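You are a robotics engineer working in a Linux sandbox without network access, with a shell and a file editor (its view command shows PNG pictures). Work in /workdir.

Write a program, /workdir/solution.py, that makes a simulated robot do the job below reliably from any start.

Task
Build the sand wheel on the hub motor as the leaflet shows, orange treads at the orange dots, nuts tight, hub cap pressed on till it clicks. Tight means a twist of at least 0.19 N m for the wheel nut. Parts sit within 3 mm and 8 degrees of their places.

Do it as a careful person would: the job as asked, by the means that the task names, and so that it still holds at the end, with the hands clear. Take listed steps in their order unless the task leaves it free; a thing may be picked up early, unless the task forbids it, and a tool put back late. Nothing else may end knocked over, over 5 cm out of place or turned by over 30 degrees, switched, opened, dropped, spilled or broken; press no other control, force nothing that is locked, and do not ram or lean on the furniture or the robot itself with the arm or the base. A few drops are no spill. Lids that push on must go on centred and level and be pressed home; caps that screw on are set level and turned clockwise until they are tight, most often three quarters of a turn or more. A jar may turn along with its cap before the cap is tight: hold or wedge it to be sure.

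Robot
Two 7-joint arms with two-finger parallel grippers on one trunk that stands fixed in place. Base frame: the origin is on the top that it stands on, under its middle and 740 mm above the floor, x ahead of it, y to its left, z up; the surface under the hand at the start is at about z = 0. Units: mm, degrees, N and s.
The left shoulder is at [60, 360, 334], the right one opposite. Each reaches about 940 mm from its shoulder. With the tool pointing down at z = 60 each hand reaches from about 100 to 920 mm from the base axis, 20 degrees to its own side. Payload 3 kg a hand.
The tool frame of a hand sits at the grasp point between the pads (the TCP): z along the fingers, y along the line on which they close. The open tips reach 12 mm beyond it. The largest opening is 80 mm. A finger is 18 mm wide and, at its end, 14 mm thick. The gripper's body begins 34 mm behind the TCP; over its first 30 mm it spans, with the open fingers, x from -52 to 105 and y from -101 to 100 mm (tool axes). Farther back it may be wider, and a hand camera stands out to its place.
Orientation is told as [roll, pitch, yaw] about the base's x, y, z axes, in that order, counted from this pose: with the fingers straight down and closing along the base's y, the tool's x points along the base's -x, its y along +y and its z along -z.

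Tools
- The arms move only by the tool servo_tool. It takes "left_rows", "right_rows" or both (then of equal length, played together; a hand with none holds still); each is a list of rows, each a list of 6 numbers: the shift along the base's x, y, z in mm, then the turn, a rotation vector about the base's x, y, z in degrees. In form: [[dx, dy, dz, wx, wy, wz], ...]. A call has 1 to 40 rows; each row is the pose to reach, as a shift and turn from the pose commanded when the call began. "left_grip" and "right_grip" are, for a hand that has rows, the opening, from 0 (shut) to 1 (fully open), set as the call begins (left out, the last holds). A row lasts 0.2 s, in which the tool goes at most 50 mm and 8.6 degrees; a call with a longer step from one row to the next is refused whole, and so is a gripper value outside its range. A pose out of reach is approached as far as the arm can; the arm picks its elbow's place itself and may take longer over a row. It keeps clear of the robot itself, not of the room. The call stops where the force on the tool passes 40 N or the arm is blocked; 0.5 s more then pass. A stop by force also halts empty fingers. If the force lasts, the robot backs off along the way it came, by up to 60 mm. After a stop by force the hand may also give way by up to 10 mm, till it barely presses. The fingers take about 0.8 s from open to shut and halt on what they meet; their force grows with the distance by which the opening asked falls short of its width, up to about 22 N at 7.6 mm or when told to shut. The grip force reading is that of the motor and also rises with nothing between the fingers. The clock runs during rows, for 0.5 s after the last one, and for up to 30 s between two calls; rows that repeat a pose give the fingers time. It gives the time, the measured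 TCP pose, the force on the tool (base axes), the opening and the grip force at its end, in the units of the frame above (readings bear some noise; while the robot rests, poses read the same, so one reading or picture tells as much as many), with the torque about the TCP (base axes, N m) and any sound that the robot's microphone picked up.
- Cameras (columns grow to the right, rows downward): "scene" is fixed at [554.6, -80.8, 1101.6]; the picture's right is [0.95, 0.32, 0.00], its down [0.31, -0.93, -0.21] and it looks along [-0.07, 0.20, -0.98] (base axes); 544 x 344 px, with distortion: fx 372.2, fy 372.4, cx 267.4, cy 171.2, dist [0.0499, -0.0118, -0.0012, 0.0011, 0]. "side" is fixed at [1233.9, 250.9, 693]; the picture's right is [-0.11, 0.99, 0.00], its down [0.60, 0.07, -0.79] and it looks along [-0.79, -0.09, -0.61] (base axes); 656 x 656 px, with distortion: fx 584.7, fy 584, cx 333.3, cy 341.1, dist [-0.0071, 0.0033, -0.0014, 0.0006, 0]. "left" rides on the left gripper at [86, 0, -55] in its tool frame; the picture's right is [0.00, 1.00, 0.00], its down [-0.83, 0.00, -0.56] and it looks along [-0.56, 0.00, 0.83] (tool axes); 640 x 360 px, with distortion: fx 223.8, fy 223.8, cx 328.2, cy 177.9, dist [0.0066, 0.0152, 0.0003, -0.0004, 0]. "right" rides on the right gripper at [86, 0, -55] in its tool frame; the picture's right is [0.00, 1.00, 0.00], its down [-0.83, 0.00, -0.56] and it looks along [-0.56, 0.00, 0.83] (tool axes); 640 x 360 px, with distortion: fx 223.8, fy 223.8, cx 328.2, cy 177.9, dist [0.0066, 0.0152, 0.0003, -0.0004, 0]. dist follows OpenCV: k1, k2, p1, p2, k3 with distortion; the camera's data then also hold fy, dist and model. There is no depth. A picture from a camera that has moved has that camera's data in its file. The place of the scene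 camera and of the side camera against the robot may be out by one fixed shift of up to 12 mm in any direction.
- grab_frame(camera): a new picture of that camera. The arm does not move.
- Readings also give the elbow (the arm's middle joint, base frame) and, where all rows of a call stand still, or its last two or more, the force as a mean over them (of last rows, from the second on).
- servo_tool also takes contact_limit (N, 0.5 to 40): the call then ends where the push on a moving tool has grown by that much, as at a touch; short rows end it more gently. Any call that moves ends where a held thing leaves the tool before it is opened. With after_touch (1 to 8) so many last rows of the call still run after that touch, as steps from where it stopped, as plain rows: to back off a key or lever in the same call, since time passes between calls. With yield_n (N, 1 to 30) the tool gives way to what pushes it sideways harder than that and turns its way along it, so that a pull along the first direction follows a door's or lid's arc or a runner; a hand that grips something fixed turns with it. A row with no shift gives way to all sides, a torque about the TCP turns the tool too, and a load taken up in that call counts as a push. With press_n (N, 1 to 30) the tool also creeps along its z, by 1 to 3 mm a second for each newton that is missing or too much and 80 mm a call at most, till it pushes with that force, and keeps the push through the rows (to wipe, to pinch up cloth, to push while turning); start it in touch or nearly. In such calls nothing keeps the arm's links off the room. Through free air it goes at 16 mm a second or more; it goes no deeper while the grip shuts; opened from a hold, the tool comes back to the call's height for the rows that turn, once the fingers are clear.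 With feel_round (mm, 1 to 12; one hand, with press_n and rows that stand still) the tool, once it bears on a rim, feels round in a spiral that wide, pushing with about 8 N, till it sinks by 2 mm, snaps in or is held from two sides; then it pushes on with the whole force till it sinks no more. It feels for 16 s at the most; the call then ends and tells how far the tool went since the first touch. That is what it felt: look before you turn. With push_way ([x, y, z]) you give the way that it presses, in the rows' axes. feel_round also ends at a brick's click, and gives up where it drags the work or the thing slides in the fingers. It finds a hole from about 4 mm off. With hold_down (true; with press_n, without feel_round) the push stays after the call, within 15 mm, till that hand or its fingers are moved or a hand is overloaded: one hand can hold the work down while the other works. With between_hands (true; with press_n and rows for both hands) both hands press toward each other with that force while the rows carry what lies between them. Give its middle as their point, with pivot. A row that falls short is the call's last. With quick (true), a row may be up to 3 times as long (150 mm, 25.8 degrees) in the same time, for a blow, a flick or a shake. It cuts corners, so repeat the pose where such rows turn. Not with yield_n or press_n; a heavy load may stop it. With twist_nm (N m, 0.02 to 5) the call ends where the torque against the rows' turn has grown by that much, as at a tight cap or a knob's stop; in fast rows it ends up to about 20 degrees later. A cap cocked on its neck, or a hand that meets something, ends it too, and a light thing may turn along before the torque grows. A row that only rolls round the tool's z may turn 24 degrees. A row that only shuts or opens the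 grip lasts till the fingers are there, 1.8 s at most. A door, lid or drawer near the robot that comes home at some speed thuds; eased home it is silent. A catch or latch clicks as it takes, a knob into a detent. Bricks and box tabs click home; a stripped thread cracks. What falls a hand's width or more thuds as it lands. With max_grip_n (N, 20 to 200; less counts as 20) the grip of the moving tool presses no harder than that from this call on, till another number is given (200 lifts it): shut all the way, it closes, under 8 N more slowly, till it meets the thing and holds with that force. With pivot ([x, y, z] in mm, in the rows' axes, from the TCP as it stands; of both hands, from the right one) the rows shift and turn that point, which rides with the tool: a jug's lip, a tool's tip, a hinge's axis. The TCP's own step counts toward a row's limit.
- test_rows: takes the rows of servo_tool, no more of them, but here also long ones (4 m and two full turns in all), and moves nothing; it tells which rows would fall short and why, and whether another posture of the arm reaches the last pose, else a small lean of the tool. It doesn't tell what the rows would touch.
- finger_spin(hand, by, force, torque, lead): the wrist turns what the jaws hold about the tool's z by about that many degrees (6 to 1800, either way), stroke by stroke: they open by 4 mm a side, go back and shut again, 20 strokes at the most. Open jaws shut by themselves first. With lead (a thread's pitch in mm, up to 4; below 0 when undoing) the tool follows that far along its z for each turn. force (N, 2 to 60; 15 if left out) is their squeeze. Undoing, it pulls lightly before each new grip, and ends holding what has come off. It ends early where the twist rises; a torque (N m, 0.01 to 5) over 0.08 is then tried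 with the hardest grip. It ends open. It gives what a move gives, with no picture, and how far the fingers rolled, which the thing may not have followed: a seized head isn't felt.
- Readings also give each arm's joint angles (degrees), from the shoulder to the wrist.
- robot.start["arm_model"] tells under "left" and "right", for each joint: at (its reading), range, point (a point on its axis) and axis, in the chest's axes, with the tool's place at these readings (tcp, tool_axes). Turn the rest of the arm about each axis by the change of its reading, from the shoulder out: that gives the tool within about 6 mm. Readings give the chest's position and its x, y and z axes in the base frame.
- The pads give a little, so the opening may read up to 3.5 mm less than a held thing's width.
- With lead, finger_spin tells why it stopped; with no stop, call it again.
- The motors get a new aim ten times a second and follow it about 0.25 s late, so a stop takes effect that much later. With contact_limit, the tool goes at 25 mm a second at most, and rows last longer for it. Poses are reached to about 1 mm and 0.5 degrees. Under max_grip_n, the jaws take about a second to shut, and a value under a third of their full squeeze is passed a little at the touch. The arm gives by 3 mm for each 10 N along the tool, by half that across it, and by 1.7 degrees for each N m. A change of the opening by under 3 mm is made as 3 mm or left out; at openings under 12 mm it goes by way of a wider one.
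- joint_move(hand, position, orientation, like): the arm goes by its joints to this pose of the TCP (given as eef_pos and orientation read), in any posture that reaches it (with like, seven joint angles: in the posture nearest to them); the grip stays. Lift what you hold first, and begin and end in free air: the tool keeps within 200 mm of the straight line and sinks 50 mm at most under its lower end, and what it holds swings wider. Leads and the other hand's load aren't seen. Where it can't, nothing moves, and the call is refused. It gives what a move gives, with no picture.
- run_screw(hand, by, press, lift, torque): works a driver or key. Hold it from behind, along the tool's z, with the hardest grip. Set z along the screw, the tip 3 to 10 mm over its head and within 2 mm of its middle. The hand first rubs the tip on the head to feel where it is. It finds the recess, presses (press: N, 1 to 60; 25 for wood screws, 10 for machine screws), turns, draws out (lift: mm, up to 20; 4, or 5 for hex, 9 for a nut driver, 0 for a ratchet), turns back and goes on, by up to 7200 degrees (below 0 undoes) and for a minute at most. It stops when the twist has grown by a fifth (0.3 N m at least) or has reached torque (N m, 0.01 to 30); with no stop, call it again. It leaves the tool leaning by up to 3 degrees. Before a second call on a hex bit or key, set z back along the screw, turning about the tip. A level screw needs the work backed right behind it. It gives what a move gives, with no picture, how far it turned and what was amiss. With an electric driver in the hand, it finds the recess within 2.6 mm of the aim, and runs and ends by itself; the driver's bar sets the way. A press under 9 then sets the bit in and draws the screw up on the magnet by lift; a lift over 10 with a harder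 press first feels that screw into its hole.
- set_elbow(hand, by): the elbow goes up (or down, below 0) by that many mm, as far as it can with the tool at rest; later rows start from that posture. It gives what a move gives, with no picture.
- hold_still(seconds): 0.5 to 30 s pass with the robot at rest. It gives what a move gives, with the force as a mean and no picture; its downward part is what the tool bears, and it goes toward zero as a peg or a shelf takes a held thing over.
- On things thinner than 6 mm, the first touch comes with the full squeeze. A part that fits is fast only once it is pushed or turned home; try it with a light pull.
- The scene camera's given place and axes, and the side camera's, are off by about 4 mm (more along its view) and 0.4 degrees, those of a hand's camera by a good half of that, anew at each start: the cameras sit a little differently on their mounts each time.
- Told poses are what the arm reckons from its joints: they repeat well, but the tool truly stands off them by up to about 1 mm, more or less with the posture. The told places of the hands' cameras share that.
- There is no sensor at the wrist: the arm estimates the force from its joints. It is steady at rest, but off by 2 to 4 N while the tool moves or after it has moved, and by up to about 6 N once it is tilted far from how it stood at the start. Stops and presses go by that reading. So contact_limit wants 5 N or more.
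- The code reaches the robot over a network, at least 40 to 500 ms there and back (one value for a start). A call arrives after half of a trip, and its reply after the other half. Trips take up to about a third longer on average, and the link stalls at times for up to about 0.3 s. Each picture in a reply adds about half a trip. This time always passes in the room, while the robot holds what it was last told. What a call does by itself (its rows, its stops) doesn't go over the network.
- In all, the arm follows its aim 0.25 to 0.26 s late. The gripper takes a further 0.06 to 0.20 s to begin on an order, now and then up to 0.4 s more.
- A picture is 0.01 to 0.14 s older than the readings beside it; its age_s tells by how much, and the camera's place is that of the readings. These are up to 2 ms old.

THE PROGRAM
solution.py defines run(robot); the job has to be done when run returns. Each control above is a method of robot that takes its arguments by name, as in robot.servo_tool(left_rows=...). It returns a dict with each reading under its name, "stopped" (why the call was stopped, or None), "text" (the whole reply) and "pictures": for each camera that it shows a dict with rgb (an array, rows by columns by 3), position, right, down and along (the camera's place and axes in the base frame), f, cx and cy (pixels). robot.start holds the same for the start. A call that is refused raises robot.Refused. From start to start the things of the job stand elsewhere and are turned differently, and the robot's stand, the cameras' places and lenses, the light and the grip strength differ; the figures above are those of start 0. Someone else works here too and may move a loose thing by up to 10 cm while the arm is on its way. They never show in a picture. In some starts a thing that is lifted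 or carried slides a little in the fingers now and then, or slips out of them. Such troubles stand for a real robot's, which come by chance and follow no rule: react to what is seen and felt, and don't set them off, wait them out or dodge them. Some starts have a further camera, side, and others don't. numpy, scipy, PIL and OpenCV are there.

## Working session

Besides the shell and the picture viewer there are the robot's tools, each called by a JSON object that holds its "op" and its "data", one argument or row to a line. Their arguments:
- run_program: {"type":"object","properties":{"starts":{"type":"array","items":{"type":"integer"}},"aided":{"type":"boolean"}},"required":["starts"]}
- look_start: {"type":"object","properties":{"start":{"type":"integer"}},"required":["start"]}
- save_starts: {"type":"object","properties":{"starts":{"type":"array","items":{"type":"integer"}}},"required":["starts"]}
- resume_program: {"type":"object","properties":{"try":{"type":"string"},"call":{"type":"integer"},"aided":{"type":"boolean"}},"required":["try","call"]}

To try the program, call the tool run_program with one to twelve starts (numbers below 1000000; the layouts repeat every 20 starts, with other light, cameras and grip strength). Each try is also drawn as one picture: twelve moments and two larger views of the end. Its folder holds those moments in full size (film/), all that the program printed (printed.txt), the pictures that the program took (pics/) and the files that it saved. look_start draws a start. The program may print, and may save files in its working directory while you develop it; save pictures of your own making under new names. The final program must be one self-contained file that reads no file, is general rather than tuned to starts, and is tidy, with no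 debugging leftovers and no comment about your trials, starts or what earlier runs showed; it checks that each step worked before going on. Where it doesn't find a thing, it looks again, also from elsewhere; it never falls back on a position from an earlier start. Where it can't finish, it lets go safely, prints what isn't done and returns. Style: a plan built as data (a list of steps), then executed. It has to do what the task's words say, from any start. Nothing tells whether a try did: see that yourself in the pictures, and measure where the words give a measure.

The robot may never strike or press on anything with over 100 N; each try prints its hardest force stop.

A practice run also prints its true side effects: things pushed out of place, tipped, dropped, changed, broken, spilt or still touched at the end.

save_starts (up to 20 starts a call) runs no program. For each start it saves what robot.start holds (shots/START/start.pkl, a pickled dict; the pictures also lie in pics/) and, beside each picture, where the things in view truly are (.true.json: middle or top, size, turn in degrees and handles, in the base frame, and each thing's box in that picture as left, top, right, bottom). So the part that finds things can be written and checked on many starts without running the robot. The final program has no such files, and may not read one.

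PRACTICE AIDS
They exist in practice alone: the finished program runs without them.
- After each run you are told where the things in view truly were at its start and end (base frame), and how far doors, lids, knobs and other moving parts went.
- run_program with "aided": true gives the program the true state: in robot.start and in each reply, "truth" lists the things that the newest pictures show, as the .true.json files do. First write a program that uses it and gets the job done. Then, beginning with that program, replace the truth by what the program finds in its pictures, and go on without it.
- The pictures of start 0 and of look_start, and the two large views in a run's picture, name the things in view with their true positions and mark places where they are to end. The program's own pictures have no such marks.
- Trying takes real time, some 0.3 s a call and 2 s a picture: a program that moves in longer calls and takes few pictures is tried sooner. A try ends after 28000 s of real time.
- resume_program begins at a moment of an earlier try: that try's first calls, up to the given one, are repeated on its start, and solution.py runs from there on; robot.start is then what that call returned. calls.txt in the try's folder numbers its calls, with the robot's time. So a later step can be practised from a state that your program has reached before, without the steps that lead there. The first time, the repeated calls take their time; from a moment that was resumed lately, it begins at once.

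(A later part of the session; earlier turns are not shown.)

```bash
cd /workdir; ls; ls src dev runs; wc -l src/*
```

```text
dev
pics
runs
shots
solution.py
src
start0
view
dev:
base.py
build.sh
crop.py
devtools.py
f1.py
f2.py
f2.sh
f3.py
f4.py
lib.py
m1.py
m2.py
m3.py
meas.py
mont.py
ov.py
rect.py
state0.pkl
t1.py
t2.py
t3.py
t4.py
t5.py
t6.py
t7.py
t8.py

runs:
002_start1
003_start17
004_start17
005_start17
006_start3
007_start3
008_start3
009_start14
009_start8
010_start1
010_start11
010_start13
010_start14
010_start15
010_start16
010_start19
010_start2
010_start3
010_start5
010_start8
010_start9
011_start12
012_start0
013_start0
014_start0
015_start0
016_start0
017_start0

src:
a_geom.py
b_shapes.py
c_view.py
d_find.py
e_arm.py
   89 src/a_geom.py
  179 src/b_shapes.py
  137 src/c_view.py
  200 src/d_find.py
  141 src/e_arm.py
  746 total
```

```bash
cd /workdir; cat src/a_geom.py src/b_shapes.py
```

```text
import itertools
from dataclasses import dataclass, field

import cv2
import numpy as np
from scipy import ndimage
from scipy.linalg import block_diag
from scipy.spatial import ConvexHull, cKDTree
from scipy.spatial.transform import Rotation

# ---------------------------------------------------------------- poses
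# A pose is a 4 x 4 matrix. Lengths are in mm, angles in degrees.

UP = np.array([0.0, 0.0, 1.0])
FINGERS_DOWN = np.diag([-1.0, 1.0, -1.0, 1.0])


def unit(v):
    v = np.asarray(v, float)
    return v / (np.linalg.norm(v, axis=-1, keepdims=True) + 1e-12)


def shift(x=0.0, y=0.0, z=0.0):
    pose = np.eye(4)
    pose[:3, 3] = x, y, z
    return pose


def turn(x=0.0, y=0.0, z=0.0):
    """The pose that turns by this rotation vector."""
    pose = np.eye(4)
    pose[:3, :3] = Rotation.from_rotvec([x, y, z], degrees=True).as_matrix()
    return pose


def frame(origin, z, y):
    """The pose at origin with this z axis, and its y axis as near to y as can be."""
    z = unit(z)
    x = unit(np.cross(y, z))
    pose = shift(*origin)
    pose[:3, :3] = np.column_stack([x, np.cross(z, x), z])
    return pose


def inv(pose):
    out = np.eye(4)
    out[:3, :3] = pose[:3, :3].T
    out[:3, 3] = -pose[:3, :3].T @ pose[:3, 3]
    return out


def apply(pose, points):
    return np.asarray(points, float) @ pose[:3, :3].T + pose[:3, 3]


def between(a, b):
    """Shift and rotation vector from pose a to pose b, in the base's axes."""
    spin = Rotation.from_matrix(b[:3, :3] @ a[:3, :3].T).as_rotvec(degrees=True)
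    return np.r_[b[:3, 3] - a[:3, 3], spin]


def stepped(pose, step):
    """The pose after a shift and turn in the base's axes; undoes between()."""
    out = turn(*step[3:]) @ pose
    out[:3, 3] = pose[:3, 3] + step[:3]
    return out


def apart(a, b):
    """Distance and angle between two poses."""
    step = between(a, b)
    return np.linalg.norm(step[:3]), np.linalg.norm(step[3:])


def angle(a, b):
    return np.degrees(np.arccos(np.clip(unit(a) @ unit(b), -1, 1)))


def heading(v):
    return np.degrees(np.arctan2(v[1], v[0]))


def wrap(degrees, period=360.0):
    return (degrees + period / 2) % period - period / 2


def polar(radius, degrees, z=0.0):
    a = np.radians(degrees)
    return np.stack(np.broadcast_arrays(radius * np.cos(a), radius * np.sin(a), z), -1).astype(float)


# ---------------------------------------------------------------- shapes

def solid(corners):
    """A convex solid as 14 planes (outward normal and offset)."""
    planes = np.unique(ConvexHull(corners).equations.round(4), axis=0)
    return planes[np.arange(14) % len(planes)]


def box(x0, x1, y0, y1, z0, z1):
    return np.array(list(itertools.product((x0, x1), (y0, y1), (z0, z1))), float)


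def drum(radius, z0, z1, x=0.0, y=0.0):
    return np.vstack([polar(radius, np.arange(0, 360, 30), z) for z in (z0, z1)]) + [x, y, 0]


def moved(pose, solids):
    return solids @ inv(pose)


def outside(solids, points):
    """How far each point lies outside the nearest of the solids."""
    if not len(solids):
        return np.full(np.shape(points)[:-1], np.inf)
    reach = points @ solids[..., :3].reshape(-1, 3).T + solids[..., 3].ravel()
    return reach.reshape(*reach.shape[:-1], *solids.shape[:2]).max(-1).min(-1)


def hidden(solids, points, eye, pared=0.4):
    """Which points the solids, pared down a little, hide from the eye."""
    if not len(solids) or not len(points):
        return np.zeros(len(points), bool)
    normals = solids[..., :3].reshape(-1, 3).T
    height = points @ normals + solids[..., 3].ravel() + pared
    rise = (eye - points) @ normals
    crossing = -height / np.where(np.abs(rise) < 1e-9, 1e-9, rise)
    form = (len(points), *solids.shape[:2])
    enter = np.where(rise < 0, crossing, 0.0).reshape(form).max(2)
    leave = np.where(rise >= 0, crossing, 1.0).reshape(form).min(2)
    return (leave > np.maximum(enter, 0)).any(1)


def edges_of(rings, pitch=2.5):
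    """Points on the edges of a skin over stacked rings: place, direction, both faces' normals."""
    rings = np.asarray(rings, float)
    ahead = np.roll(rings, -1, 1)
    sides = unit(np.cross(ahead[1:] - rings[:-1], rings[1:] - ahead[:-1]))
    caps = [unit(np.cross(r, np.roll(r, -1, 0)).sum(0)) + 0 * r for r in (rings[0], rings[-1])]
    faces = np.concatenate([-caps[0][None], sides, caps[1][None]])
    rows = []
    for starts, ends, one, other in ((rings, ahead, faces[:-1], faces[1:]),
                                     (rings[:-1], rings[1:], sides, np.roll(sides, 1, 1))):
        for a, b, n, m in zip(*(x.reshape(-1, 3) for x in (starts, ends, one, other))):
            count = max(1, round(np.linalg.norm(b - a) / pitch))
            rows += [[a + (b - a) * (i + 0.5) / count, unit(b - a), n, m] for i in range(count)]
    return np.array(rows)


def lathe(profile, x=0.0, y=0.0, sides=36):
    """Edges of a turned body; the profile (radius, z) runs up its outside, then inward."""
    around = np.arange(sides) * 360 / sides
    return edges_of([polar(r, around, z) + [x, y, 0] for r, z in profile])


def outline(corners, pitch=2.5):
    """Edges of a mark or a hole in a level face."""
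    corners = np.asarray(corners, float)
    rows = []
    for a, b in zip(corners, np.roll(corners, -1, 0)):
        count = max(1, round(np.linalg.norm(b - a) / pitch))
        rows += [[a + (b - a) * (i + 0.5) / count, unit(b - a), UP, 0 * UP] for i in range(count)]
    return np.array(rows)


def circle(radius, centre):
    sides = int(np.clip(radius * 2.5, 14, 120))
    radius /= np.cos(np.pi / sides)
    return outline(polar(radius, np.arange(sides) * 360 / sides) + centre, 99)


def spaced(points, pitch):
    """One of the points from each cube of this size."""
    return points[np.unique(np.round(points / pitch), axis=0, return_index=True)[1]]


class Shape:
    """A part as its edges, which the cameras see, and as convex blocks, which fill it."""

    def __init__(self, edges, blocks, rests=(UP,), round_part=False):
        self.points, self.tangents, self.one, self.other = np.concatenate(edges).transpose(1, 0, 2)
        self.sharp = np.sum(self.one * self.other, 1) < 0.85
        self.blocks, self.rests, self.round_part = blocks, rests, round_part
        self.solids = np.array([solid(block) for block in blocks])
        self.radius = np.linalg.norm(np.vstack(blocks), axis=1).max()
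        self.corners = spaced(self.points[self.sharp], self.radius / 4)
        self.pitch = self.radius / 14
        span = np.arange(-14, 14.5) * self.pitch
        cells = np.stack(np.meshgrid(span, span, span), -1).reshape(-1, 3)
        depth = outside(self.solids, cells)
        self.filling = cells[depth < 0]
        self.skin = spaced(cells[(depth < -0.8) & (depth > -2.4)], 4)

    def density(self, spread):
        """How full the space round its middle is, under a bell of this width."""
        bell = np.exp(-0.5 * np.sum((self.filling / spread) ** 2, 1))
        return bell.sum() * (self.pitch / spread / np.sqrt(2 * np.pi)) ** 3

    def differs(self, one, other):
        """By how many mm two poses differ, at the shape's ends."""
        ends = self.radius * (np.array([UP, -UP]) if self.round_part else np.vstack([np.eye(3), -np.eye(3)]))
        return np.linalg.norm(apply(one, ends) - apply(other, ends), axis=1).max()

    def seen(self, eye):
        """Which edge points show to an eye in the part's frame."""
        sight = unit(eye - self.points)
        one, other = np.sum(self.one * sight, 1), np.sum(self.other * sight, 1)
        shown = np.where(self.sharp, np.maximum(one, other) > 0.03, one * other < 0)
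        shown[shown] = ~hidden(self.solids, self.points[shown], eye)
        return shown


# The kit's parts, each with z up as it sits in the wheel. A rim's origin is on its top face and
# its x axis runs through a stud hole; a tread's x axis points out of the wheel.

SLOT_RADIUS, STUD_RADIUS = 71.0, 44.0
TREAD_HALF, TAB_LENGTH = 24.8, 7.7
STUD_LENGTH = 74.5
STUDS = (0, 120, 240)


def tread_shape():
    arc = np.linspace(-19, 19, 7)
    ring = np.vstack([polar(80, arc), polar(64, arc[::-1])]) - [SLOT_RADIUS, 0, 0]
    body = [ring + [0, 0, z] for z in (-TREAD_HALF, TREAD_HALF)]
    tab = [np.array([[-3, -13, z], [3, -13, z], [3, 13, z], [-3, 13, z]])
           for z in (-TREAD_HALF - TAB_LENGTH, -TREAD_HALF)]
    vee = np.array([[15.2, 0], [-9.3, 23.8], [-15.3, 23.8], [9.5, 0], [-15.3, -23.8], [-9.3, -23.8]])
    foot = np.c_[np.sqrt(80 ** 2 - vee[:, 0] ** 2) - SLOT_RADIUS, vee]
    crest = np.c_[17.8 - 0.006 * vee[:, 0] ** 2, vee]
    blocks = [np.vstack([b[[i, i + 2, 11 - i, 13 - i]] for b in body]) for i in (0, 2, 4)]
    blocks += [np.vstack([crest[k], np.c_[[5] * 4, vee[k]]]) for k in ([0, 1, 2, 3], [3, 4, 5, 0])]
    return Shape([edges_of(body), edges_of(tab), edges_of([foot, crest])], blocks + [np.vstack(tab)],
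                 [UP, -UP, *polar(1, np.array([0, 180, 71, -71]))])


def rim_shape(plate, boss, bore, height, slots):
    edges = [lathe([(82, -plate), (82, 0)], sides=120),
             lathe([(boss, 0), (boss, height), (bore, height), (bore, height - 0.01)])]
    for a in STUDS:
        edges += [circle(3.4, polar(STUD_RADIUS, a)), circle(12, polar(43, a + 60))]
        edges += [circle(4, polar(57.7, a))] if slots else []
    slot = np.array([[-3.4, -13.4, 0], [3.4, -13.4, 0], [3.4, 13.4, 0], [-3.4, 13.4, 0]])
    edges += [outline(apply(turn(z=40 * i), slot + [SLOT_RADIUS, 0, 0])) for i in range(slots)]
    return Shape(edges, [drum(boss, 0, height), drum(82, -plate, -0.5)])


def motor_shape():
    """Its origin is on the flange that the slotted rim comes to lie on."""
    studs = polar(STUD_RADIUS, np.array(STUDS))[:, :2]
    side = outline([[64.4, -52, -35.2], [64.4, 52, -35.2]])[:42]
    edges = [circle(54.5, np.zeros(3)), circle(10.6, 6.7 * UP)]
    edges += [side @ turn(z=a)[:3, :3] for a in range(0, 360, 90)]
    edges += [lathe([(2.9, 0), (2.9, STUD_LENGTH - 3), (1.5, STUD_LENGTH)], *xy, sides=16) for xy in studs]
    return Shape(edges, [drum(55, -44, -0.5), box(-65, 65, -65, 65, -46, -35.7)]
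                 + [drum(3, 0, STUD_LENGTH, *xy) for xy in studs])


def turned_shape(profile, blocks):
    return Shape([lathe(profile, sides=30)], [drum(*block) for block in blocks], (UP, -UP, polar(1, 0)), True)


TREAD, MOTOR = tread_shape(), motor_shape()
SLOTTED_RIM, OUTER_RIM = rim_shape(8, 19.75, 12.5, 20, 9), rim_shape(10, 16, 11.5, 13, 0)
NUT = turned_shape([(3.2, -11.49), (3.2, -11.5), (7.4, -11.5), (7.4, -0.6), (12.6, -0.6),
                    (12.6, 11.2), (3.2, 11.2), (3.2, 11.19)], [(7.4, -11.5, -0.6), (12.6, -0.6, 11.2)])
CAP = turned_shape([(10.2, -10.6), (10.2, -4.4), (16.15, -4.4), (16.15, 8.6), (13.8, 12)],
                   [(10.2, -10.6, -4.4), (16.15, -4.4, 11)])
```

```bash
cd /workdir; cat src/c_view.py src/e_arm.py
```

```text
# ---------------------------------------------------------------- pictures

class Mount:
    """How a camera really sits, as a pose from where it is told to be."""

    def __init__(self):
        self.error = np.eye(4)


def sample(image, uv):
    """The image at these (column, row) places, of any array form."""
    flat = np.asarray(uv, np.float32).reshape(-1, 2)
    padded = np.zeros((len(flat) // 1000 + 1, 1000, 2), np.float32)
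    padded.reshape(-1, 2)[:len(flat)] = flat
    values = cv2.remap(image, padded, None, cv2.INTER_LINEAR, borderMode=cv2.BORDER_REPLICATE)
    return values.reshape(-1, *image.shape[2:])[:len(flat)].reshape(uv.shape[:-1] + image.shape[2:])


class View:
    """A picture without distortion, with its camera's pose."""

    def __init__(self, picture, mount, tool, gap):
        self.f, self.centre = picture["f"], np.array([picture["cx"], picture["cy"]])
        lens = np.array([[self.f, 0, picture["cx"]], [0, self.f, picture["cy"]], [0, 0, 1]])
        real = lens.copy()
        real[1, 1] = picture.get("fy", self.f)
        self.size = np.array(picture["rgb"].shape[1::-1])
        maps = cv2.initUndistortRectifyMap(real, np.array(picture.get("dist", np.zeros(5)), float),
                                           None, lens, tuple(self.size), cv2.CV_32FC1)
        self.rgb = cv2.remap(picture["rgb"], *maps, cv2.INTER_CUBIC, borderMode=cv2.BORDER_REPLICATE)
        self.soft = cv2.GaussianBlur(self.rgb.astype(np.float32), (0, 0), 0.6)
        self.told = frame(picture["position"], picture["along"], picture["down"])
        self.mount, self.tool, self.gap = mount, tool, gap
        self.screens = moved(tool, gripper(gap))
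        self.tints = None
        self.clear = np.ones(self.rgb.shape[:2], np.float32)
        for block in finger_blocks(gap):
            shade = cv2.convexHull(self.project(apply(tool, block)).round().astype(np.int32))
            cv2.fillConvexPoly(self.clear, shade, 0)
            cv2.polylines(self.clear, [shade], True, 0, 12)

    @property
    def pose(self):
        return self.told @ self.mount.error

    @property
    def eye(self):
        return self.pose[:3, 3]

    def project(self, points):
        local = apply(inv(self.pose), points)
        return local[..., :2] / np.maximum(local[..., 2:], 1.0) * self.f + self.centre

    def inside(self, uv, border=3):
        return ((uv > border) & (uv < self.size - 1 - border)).all(-1)

    def edge_offsets(self, uv, normals, reach):
        """Along each normal: how many pixels off the likeliest edge is, and how plain it is."""
        steps = np.arange(-np.ceil(reach) - 2, np.ceil(reach) + 2.1, 0.5)
        line = uv[:, None] + steps[:, None] * normals[:, None]
        beside = normals[:, None, ::-1] * [-1.2, 1.2]
        colours = sum(sample(self.soft, line + k * beside) for k in (-1, 0, 1)) / 3
        change = np.linalg.norm(colours[:, 2:] - colours[:, :-2], axis=2)
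        level = colours[:, 1:-1].mean(2)
        plain = change / (change + 4 + 0.07 * level)
        peak = (change[:, 1:-1] >= change[:, :-2]) & (change[:, 1:-1] > change[:, 2:])
        merit = peak * plain[:, 1:-1] ** 2 * np.exp(-0.5 * (steps[2:-2] / reach) ** 2)
        rows, best = np.arange(len(uv)), merit.argmax(1) + 1
        before, top, after = (change[rows, best + k] for k in (-1, 0, 1))
        fine = np.clip(0.5 * (before - after) / np.minimum(before - 2 * top + after, -1e-6), -1, 1)
        return steps[best + 1] + 0.5 * fine, plain[rows, best] * (merit.max(1) > 0)

    def match(self, shape, pose, reach, screens=()):
        """The shape's visible edge points, their normals in the picture and the edges found."""
        eye = self.eye
        shown = shape.seen(apply(inv(pose), eye))
        points = apply(pose, shape.points[shown])
        uv = self.project(points)
        along = self.project(points + 0.5 * shape.tangents[shown] @ pose[:3, :3].T) - uv
        scale = self.f / np.linalg.norm(points - eye, axis=1)
        keep = self.inside(uv) & (np.linalg.norm(along, axis=1) > 0.12 * scale)
        keep &= ~hidden(self.screens, points, eye) & ~hidden(screens, points, eye)
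        normals = unit(along[keep])[:, ::-1] * [-1, 1]
        if not keep.any():
            return points[keep], normals, np.zeros(0), np.zeros(0)
        return points[keep], normals, *self.edge_offsets(uv[keep], normals, reach)

    def slopes(self, points, normals):
        """Pixels along each normal for each mm that its point moves, in the camera's axes."""
        local = apply(inv(self.pose), points)
        depth = local[:, 2:]
        return local, np.c_[normals, -np.sum(normals * local[:, :2], 1) / depth[:, 0]] * self.f / depth


def finger_blocks(gap):
    """Both fingers in the tool's frame."""
    finger = np.vstack([box(-9, 9, 0, 14, 11, 12), box(-10.5, 10.5, 0, 26, -34, -24)])
    return [(finger + [0, gap / 2, 0]) * [1, side, 1] for side in (1, -1)]


def gripper(gap):
    """The hand as solids in the tool's frame: the two fingers first."""
    return np.array([solid(block) for block in finger_blocks(gap)])


def fit(shape, pose, views, reaches=(5, 3, 2, 1.5, 1, 1), give=(30, 30), screens=(), mount=None):
    """Shift and turn a shape until its edges lie on those in the views.

    give holds how far (mm, degrees) it is expected to stray, as two numbers or as a covariance.
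    With mount, the seat of the views' camera is fitted along with it.
    Returns the pose and the share of its edges that were found there."""
    start = pose
    spread = np.diag(np.repeat(give, 3) ** 2.0) if np.ndim(give) == 1 else give
    stiff = np.linalg.inv(block_diag(spread, np.diag(np.repeat((2.5, 0.3) if mount else (1e-4, 1e-4), 3) ** 2)))
    for reach in reaches:
        slopes, offsets, weights = [], [], []
        for view in views:
            points, normals, offset, plain = view.match(shape, pose, reach, screens)
            local, own = view.slopes(points, normals)
            pull = own @ view.pose[:3, :3].T
            slopes.append(np.c_[pull, np.radians(np.cross(points - pose[:3, 3], pull)),
                                -own, -np.radians(np.cross(local, own))])
            offsets.append(offset)
            weights.append(plain ** 2)
        slope, offset, weight = (np.concatenate(x) for x in (slopes, offsets, weights))
        strayed = np.r_[between(start, pose), between(np.eye(4), mount.error if mount else np.eye(4))]
        step = np.zeros(12)
        for _ in range(3):
            trust = 0.3 * weight / (1 + ((offset - slope @ step) / (0.5 * reach)) ** 2) / reach ** 2
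            step = np.linalg.solve(slope.T * trust @ slope + stiff, slope.T * trust @ offset - stiff @ strayed)
        pose = stepped(pose, step[:6])
        if mount:
            mount.error = stepped(mount.error, step[6:])
    found = np.sqrt(weight) * np.exp(-0.5 * ((offset - slope @ step) / 0.8) ** 2)
    return pose, found.sum() / (len(found) + 10)


# ---------------------------------------------------------------- arms

class Trouble(Exception):
    """A step did not work; the text says what was seen or felt."""


class Kinematics:
    """One arm's joints, worked out for many poses at once, with the elbow kept up."""

    def __init__(self, start, side):
        model = start["arm_model"][side]
        chest = shift(*start["chest position"])
        chest[:3, :3] = np.transpose(start["chest axes"])
        tool = shift(*model["tcp"])
        tool[:3, :3] = np.transpose(model["tool_axes"])
        self.tool = frame(apply(chest, tool[:3, 3]), (chest @ tool)[:3, 2], (chest @ tool)[:3, 1])
        self.points = apply(chest, model["point"])
        self.axes = unit(np.array(model["axis"]) @ chest[:3, :3].T)
        self.at = np.array(model["at"], float)
        self.low, self.high = np.array(model["range"], float).T
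        self.shoulder = self.points[0]

    def forward(self, joints):
        """Tool poses, and each joint's point and axis."""
        joints = np.atleast_2d(joints)
        n = len(joints)
        spin, offset = np.tile(np.eye(3), (n, 1, 1)), np.zeros((n, 3))
        points, axes = np.zeros((n, 7, 3)), np.zeros((n, 7, 3))
        for j in range(7):
            axes[:, j] = spin @ self.axes[j]
            points[:, j] = spin @ self.points[j] + offset
            spin = spin @ Rotation.from_rotvec(
                np.outer(joints[:, j] - self.at[j], self.axes[j]), degrees=True).as_matrix()
            offset = points[:, j] - spin @ self.points[j]
        poses = np.tile(np.eye(4), (n, 1, 1))
        poses[:, :3, :3] = spin @ self.tool[:3, :3]
        poses[:, :3, 3] = spin @ self.tool[:3, 3] + offset
        return poses, points, axes

    def solve(self, poses):
        """Joint angles for tool poses, and the degrees left to the nearest joint's end."""
        poses = np.asarray(poses).reshape(-1, 4, 4)
        joints = np.tile(self.at, (len(poses), 1))
        joints[:, [2, 4]] = 0
        wrist = poses[:, :3, 3] - 200 * poses[:, :3, 2] - self.shoulder
        bearing = np.degrees(np.arctan2(wrist[:, 1], wrist[:, 0]))
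        first = heading(self.tool[:3, 3] - self.shoulder)
        joints[:, 0] += wrap(bearing - first) * np.sign(self.axes[0, 2])
        now, _, axes = self.forward(joints)
        quat = Rotation.from_matrix(now[:, :3, :3].transpose(0, 2, 1) @ poses[:, :3, :3]).as_quat()
        sense = np.sign(np.sum(axes[:, 6] * now[:, :3, 2], 1))
        joints[:, 6] += sense * 2 * np.degrees(np.arctan2(quat[:, 2], quat[:, 3]))
        free = [0, 1, 3, 4, 5, 6]
        for _ in range(25):
            now, points, axes = self.forward(joints)
            spin = Rotation.from_matrix(poses[:, :3, :3] @ now[:, :3, :3].transpose(0, 2, 1))
            error = np.c_[(poses[:, :3, 3] - now[:, :3, 3]) / 300, spin.as_rotvec()]
            lever = np.cross(axes, now[:, None, :3, 3] - points) / 300
            slope = np.concatenate([lever, axes], 2)[:, free]
            step = np.linalg.solve(slope @ slope.transpose(0, 2, 1) + 1e-3 * np.eye(6),
                                   slope @ error[..., None])[..., 0]
            step *= np.minimum(1, 0.35 / (np.abs(step).max(1, keepdims=True) + 1e-9))
            joints[:, free] += np.degrees(step)
        middle = (self.low + self.high) / 2
        joints = middle + wrap(joints - middle)
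        margin = np.minimum(joints - self.low, self.high - joints).min(1)
        return joints, np.where(np.abs(error).max(1) < 0.004, margin, -180.0)


class Hand:
    """One arm with its gripper and camera."""

    def __init__(self, robot, side):
        self.robot, self.side = robot, side
        self.arm = Kinematics(robot.start, side)
        self.mount = Mount()
        self.read(robot.start)
        self.aim = self.pose

    def read(self, reply):
        side = self.side
        self.reply = reply
        self.pose = shift(*reply[side + "_eef_pos"])
        told = Rotation.from_euler("xyz", reply[side + "_orientation"], degrees=True)
        self.pose[:3, :3] = told.as_matrix() @ FINGERS_DOWN[:3, :3]
        self.joints = np.array(reply[side + "_joint angles"], float)
        self.force = np.array(reply[side + "_ft_force"], float)
        self.gap = reply[side + "_finger_gap"]

    def play(self, poses, gap=None, **options):
        """Run through these poses, one a row. Tells why it was stopped, if it was."""
        if gap is not None:
            options[self.side + "_grip"] = float(np.clip(gap / 80, 0, 1))
        for first in range(0, len(poses), 40):
            part = poses[first:first + 40]
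            rows = [between(self.aim, pose).tolist() for pose in part]
            self.read(self.robot.servo_tool(**{self.side + "_rows": rows}, **options))
            far, turned = apart(self.pose, part[-1])
            lost = self.reply["stopped"] or "press_n" in options or far > 6 or turned > 3
            self.aim = self.pose if lost else part[-1]
            if self.reply["stopped"]:
                return self.reply["stopped"]
        return None

    def line(self, start, goal, pace=45.0):
        """Rows along a straight way, of at most pace mm each."""
        far, turned = apart(start, goal)
        n = int(max(1, np.ceil(far / pace), np.ceil(turned / 8)))
        return [stepped(start, between(start, goal) * (i + 1) / n) for i in range(n)]

    def sweep(self, start, goal):
        """Rows along the way that the joints allow, kept from sagging between the two poses."""
        joints, margin = self.arm.solve([start, goal])
        far, turned = apart(start, goal)
        if (far < 150 and turned < 20) or margin.min() < -90:
            return self.line(start, goal)
        parts = np.linspace(0, 1, 241)
        way = self.arm.forward(joints[0] + np.outer(parts, joints[1] - joints[0]))[0]
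        way[:, 2, 3] = np.maximum(way[:, 2, 3], start[2, 3] + parts * (goal[2, 3] - start[2, 3]))
        way[0], way[-1] = start, goal
        rows = [start]
        for before, pose in zip(way, way[1:]):
            far, turned = apart(rows[-1], pose)
            if far > 45 or turned > 8.2:
                rows.append(before)
        return rows[1:] + [goal]

    def go(self, *goals, gap=None):
        """Through free air, by way of these poses."""
        rows = []
        for start, goal in zip((self.aim,) + goals, goals):
            rows += self.sweep(start, goal)
        stop = self.play(rows + rows[-1:], gap)
        if stop or apart(self.pose, goals[-1])[0] > 8:
            raise Trouble(f"the {self.side} hand did not get to {goals[-1][:3, 3].round()}: {stop}")

    def look(self):
        picture = self.robot.grab_frame(camera=self.side)["pictures"][self.side]
        return View(picture, self.mount, self.pose, self.gap)
```

```bash
cd /workdir; cat src/d_find.py; cat dev/build.sh dev/devtools.py
```

```text
# ---------------------------------------------------------------- finding things

ORANGE, BLACK, RED, BRASS = range(4)
CELL = 3.0


def ramp(value, none, full):
    return np.clip((value - none) / (full - none), 0, 1)


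def board_grey(view, corners):
    """The colour that the grey board has in the light and shade at each pixel."""
    small = cv2.resize(view.soft, None, fx=0.25, fy=0.25, interpolation=cv2.INTER_AREA)
    u, v = np.meshgrid(np.arange(1.5, view.size[0], 4), np.arange(1.5, view.size[1], 4))
    rays = np.stack([u - view.centre[0], v - view.centre[1], 0 * u + view.f], -1) @ view.pose[:3, :3].T
    places = view.eye + rays * (corners[0, 2] - view.eye[2]) / np.minimum(rays[..., 2:], -1e-6)
    neutral = (np.ptp(small, axis=2) < 0.3 * small.max(2)) & (view.clear[::4, ::4] > 0)
    on_board = neutral & (outside(solid(corners)[None], places) < 1)
    grey = np.percentile(small[on_board], 60, axis=0) if on_board.sum() > 100 else np.full(3, 125.0)
    lit, light = small.mean(2) / grey.mean(), np.ones_like(u)
    for _ in range(3):
        plain = on_board & (lit > 0.68 * light) & (lit < 1.4)
        light = (ndimage.gaussian_filter(lit * plain, 4) + 0.02) / (ndimage.gaussian_filter(1.0 * plain, 4) + 0.02)
    return (cv2.resize(np.minimum(light, 1.1), tuple(view.size))[..., None] * grey).astype(np.float32)


def tints(view, board):
    """For each pixel, how orange, black, red and brassy it is."""
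    r, g, b = np.moveaxis(view.soft / board_grey(view, board) + 0.02, 2, 0)
    warm, yellow, bright = np.log(r / g), np.log(g / b), np.maximum(r, np.maximum(g, b))
    orange = ramp(warm, 0.27, 0.4) * ramp(yellow / np.maximum(warm, 0.1), 0.55, 0.8)
    red = ramp(warm, 0.45, 0.7) * ramp(yellow / np.maximum(warm, 0.1), 0.7, 0.5)
    black = ramp(bright, 0.75, 0.55) * ramp(np.abs(r - g), 0.12, 0.07) * ramp(np.abs(g - b), 0.2, 0.12)
    brass = ramp(yellow, 0.35, 0.55) * ramp(warm, 0.45, 0.3) * ramp(warm, -0.2, -0.08)
    return np.dstack([orange, black, red, brass])


def find_discs(view, radius, height, most=4):
    """The likeliest middles of level discs of this size."""
    xs, ys = np.arange(0, 1000, 2.0), np.arange(-300, 400, 2.0)
    uv = view.project(np.stack([*np.meshgrid(xs, ys), np.full((len(ys), len(xs)), height)], -1))
    flat = sample(view.soft, uv)
    dx, dy = cv2.Sobel(flat, cv2.CV_32F, 1, 0), cv2.Sobel(flat, cv2.CV_32F, 0, 1)
    norm = ((dx * dx + dy * dy).sum(2) + 3000) / np.maximum(view.inside(uv), 1e-6)
    span = np.arange(-radius // 2 - 5, radius // 2 + 6) * 2.0
    x, y = np.meshgrid(span, span)
    ring, twice = np.exp(-0.5 * ((np.hypot(x, y) - radius) / 2.5) ** 2), 2 * np.arctan2(y, x)
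    votes = (cv2.filter2D((dx * dx - dy * dy).sum(2) / norm, -1, ring * np.cos(twice))
             + cv2.filter2D(2 * (dx * dy).sum(2) / norm, -1, ring * np.sin(twice)))
    rows, columns = np.nonzero(votes == ndimage.maximum_filter(votes, 15))
    best = np.argsort(-votes[rows, columns])[:most]
    return np.c_[xs[columns[best]], ys[rows[best]], np.full(len(best), height)]


def find_level(shape, radius, height, views, headings=range(0, 120, 10)):
    """Places and scores, best first, of a rim or of the motor standing level."""
    found = []
    for view in views:
        for middle in find_discs(view, radius, height):
            guesses = [fit(shape, shift(*middle) @ turn(z=a), [view], (4, 2, 1), level(4, 5)) for a in headings]
            found.append(fit(shape, max(guesses, key=lambda guess: guess[1])[0], views, give=level(4, 5)))
    return sorted(found, key=lambda guess: -guess[1])


def level(slide, swing, rise=1.5, lean=0.7):
    """How a thing that rests on a level face may stray."""
    return np.diag(np.array([slide, slide, rise, lean, lean, swing], float) ** 2)


class Hull:
    """The cells of a box of space that show in each tint from wherever they are seen."""

    def __init__(self, views, low, high, taken):
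        self.low = np.array(low, float)
        form = np.ceil((np.array(high) - self.low) / CELL).astype(int)
        self.cells = (np.moveaxis(np.indices(form), 0, -1) * CELL + self.low).astype(np.float32)
        votes, weight = np.zeros((*form, 4), np.float32), np.zeros(form, np.float32)
        count = np.zeros(form, int)
        for view in views:
            uv = view.project(self.cells)
            shown = view.inside(uv)
            shown[shown] = sample(view.clear, uv[shown]) > 0.5
            near = 1e4 / np.sum((self.cells[shown] - view.eye) ** 2, 1)
            votes[shown] += near[:, None] * sample(view.tints, uv[shown])
            weight[shown] += near
            count += shown
        self.shares = votes / (weight[..., None] + 1e-9) * (count >= min(3, len(views)))[..., None]
        self.filled = self.shares.sum(3) > 0.72
        self.filled[self.filled] = ~taken(self.cells[self.filled])

    def of(self, kind):
        """The filled cells that have this kind's tints."""
        return self.filled & (self.shares[..., kind.tints].sum(3) > 0.5)

    def drop(self, covers):
        self.filled[self.filled] = ~covers(self.cells[self.filled])

    def seed(self, kind):
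        """The middle of the densest lump of this kind's tint, and its bulk against the kind's."""
        cells = (self.filled & (self.shares[..., kind.tints[0]] > 0.5)).astype(np.float32)
        spread = 0.45 * kind.shape.radius / CELL
        lump = (ndimage.gaussian_filter(cells, spread, mode="constant")
                - ndimage.gaussian_filter(cells, 2 * spread, mode="constant", truncate=2.5))
        peak = np.unravel_index(lump.argmax(), lump.shape)
        whole = kind.shape.density(spread * CELL) - kind.shape.density(2 * spread * CELL)
        return self.cells[peak].astype(float), lump[peak] / whole

    def settle(self, kind, seed, floor=None):
        """Poses near the seed, best first, in which the shape lies snugly within the hull.

        With the height of a floor, only poses in which it rests on that."""
        first = np.maximum(((seed - self.low) / CELL).astype(int) - 22, 0)
        cells = np.pad(self.of(kind)[tuple(slice(i, i + 45) for i in first)], 4)
        depth = ndimage.distance_transform_edt(~cells) - ndimage.distance_transform_edt(cells)
        depth = ndimage.gaussian_filter(CELL * (depth - 0.5 * np.sign(depth)), 0.6)
        fields = np.stack([depth, *np.gradient(depth, CELL)], -1)
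        ups = kind.shape.rests if floor is not None else [up for up in itertools.product((-1, 0, 1), repeat=3) if any(up)]
        spins = np.array([(turn(z=a) @ inv(frame(np.zeros(3), up, [0.3, 0.5, 0.81])))[:3, :3]
                          for up in ups for a in range(0, 360, 30)])
        places, damping = np.tile(seed, (len(spins), 1)), np.repeat([1.0, 0.1], 3)
        if floor is not None:
            places[:, 2] = floor - (kind.shape.corners @ spins[:, 2].T).min(0)
            damping[2:5] = 1e6
        for _ in range(14):
            arms = kind.shape.corners @ spins.transpose(0, 2, 1)
            index = (arms + places[:, None] - self.low) / CELL - first + 4
            nearest = np.clip(np.round(index).astype(int), 0, np.array(depth.shape) - 1)
            values = fields[nearest[..., 0], nearest[..., 1], nearest[..., 2]]
            normal = values[..., 1:]
            off = values[..., 0] + CELL * np.sum(normal * (index - nearest), 2)
            trust = np.where(off > 0, 1.0, 0.35) / (1 + (off / 4) ** 2)
            slope = np.concatenate([normal, np.radians(np.cross(arms, normal))], 2)
            weighted = (slope * trust[..., None]).transpose(0, 2, 1)
            step = -np.linalg.solve(weighted @ slope + np.diag(damping), weighted @ off[..., None])[..., 0]
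            places += step[:, :3]
            spins = Rotation.from_rotvec(step[:, 3:], degrees=True).as_matrix() @ spins
        poses = np.tile(np.eye(4), (len(spins), 1, 1))
        poses[:, :3, :3], poses[:, :3, 3] = spins, places
        cost = (np.where(off > 0, 1.0, 0.35) * np.log1p((off / 2.5) ** 2)).mean(1)
        best = []
        for i in np.argsort(cost + 9 * (np.linalg.norm(places - seed, axis=1) > 0.7 * kind.shape.radius)):
            if len(best) < len(spins) // 8 and all(kind.shape.differs(poses[i], other) > 7 for other in best):
                best.append(poses[i])
        return best


def tint_share(kind, pose, views, screens=()):
    """How much of the shape's skin shows in the tints that it has."""
    shape, right, total = kind.shape, 0.0, 5.0
    for view in views:
        points = apply(pose, shape.skin)
        uv = view.project(points)
        shown = view.inside(uv) & ~hidden(shape.solids, shape.skin, apply(inv(pose), view.eye), 2.5)
        shown &= (sample(view.clear, uv) > 0.5) & ~hidden(screens, points, view.eye)
        tint = np.where(shape.skin[shown, 2] < 0, kind.tints[-1], kind.tints[0])
        right += sample(view.tints, uv[shown])[np.arange(len(tint)), tint].sum()
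        total += len(tint)
    return right / total


def nearest_views(views, place, most=5):
    showing = [v for v in views if v.inside(v.project(place), 10) and sample(v.clear, v.project(place)) > 0.5]
    return sorted(showing, key=lambda view: np.linalg.norm(view.eye - place))[:most]


def identify(kind, guesses, views, screens):
    """The pose, near one of the guesses, that agrees best with the views, and its score."""
    views = nearest_views(views, guesses[0][:3, 3], 6)
    found = [(guess, 0.0) for guess in guesses]
    for most, number, reaches in ((99, 3, (4, 2, 1.2)), (8, 6, (3, 2, 1.5, 1)), (2, 6, (2, 1.5, 1, 1))):
        fitted = [fit(kind.shape, pose, views[:number], reaches, (4, 6), screens) for pose, _ in found[:most] if views]
        scored = [(pose, score * tint_share(kind, pose, views[:number], screens)) for pose, score in fitted]
        found = sorted(scored, key=lambda guess: -guess[1]) or found
    return found[0]


def find_parts(wanted, views, low, high, taken, screens, floor):
    """Up to the wanted number of each kind within a box of space, as (kind, pose, score)."""
    hull, found = Hull(views, low, high, taken), []
    for kind, number in wanted.items():
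        good, filled = [], hull.filled.copy()
        for _ in range(2 * number + 3):
            seed, bulk = hull.seed(kind)
            if bulk < 0.3 or len(good) >= number:
                break
            known = np.concatenate([screens] + [moved(pose, k.shape.solids) for k, pose, _ in found + good])
            pose, score = identify(kind, hull.settle(kind, seed, floor(seed)) + hull.settle(kind, seed), views, known)
            TRACE.append((kind, seed, bulk, pose, score))
            hull.drop(lambda cells: np.linalg.norm(cells - seed, axis=1) < 0.5 * kind.shape.radius)
            if score > 0.3 and outside(known, apply(pose, kind.shape.skin)).min() > -3:
                good.append((kind, pose, score))
                hull.drop(lambda cells: outside(moved(pose, kind.shape.solids), cells) < 4)
        hull.filled = filled
        for _, pose, score in sorted(good, key=lambda guess: -guess[2])[:number]:
            found.append((kind, pose, score))
            hull.drop(lambda cells: outside(moved(pose, kind.shape.solids), cells) < 4)
    return found
TRACE=[]
#!/bin/bash
# build.sh [test.py] : solution.py = library (+ a dev run())
cd /workdir; cat src/[a-y]_*.py > dev/lib.py
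if [ -n "$1" ]; then cat dev/lib.py dev/devtools.py $1 > solution.py; else cat dev/lib.py src/z_*.py > solution.py; fi

import pickle, time, os
np.set_printoptions(precision=2,suppress=True,linewidth=170)
def keep(hand,name):
    r=hand.robot.grab_frame(camera=hand.side)
    pickle.dump(dict(pictures=r['pictures'],tool=hand.pose,gap=hand.gap,side=hand.side,truth=r.get('truth'),error=hand.mount.error),open(name+'.pkl','wb'))
    v=View(r['pictures'][hand.side],hand.mount,hand.pose,hand.gap); v.truth=r.get('truth'); return v
def at(x,y,z,yaw=0,pitch=0): return shift(x,y,z)@turn(z=yaw)@turn(y=pitch)@FINGERS_DOWN
def P(T): return f'{T[:3,3].round(2)} yaw {heading(T[:3,0]):.2f} lean {np.degrees(T[:2,2]).round(2)}'
class Count:
    def __init__(s,robot): s.r=robot; s.start=robot.start; s.n=0; s.Refused=robot.Refused
    def __getattr__(s,k):
        def f(**a):
            s.n+=1; return getattr(s.r,k)(**a)
        return f
```

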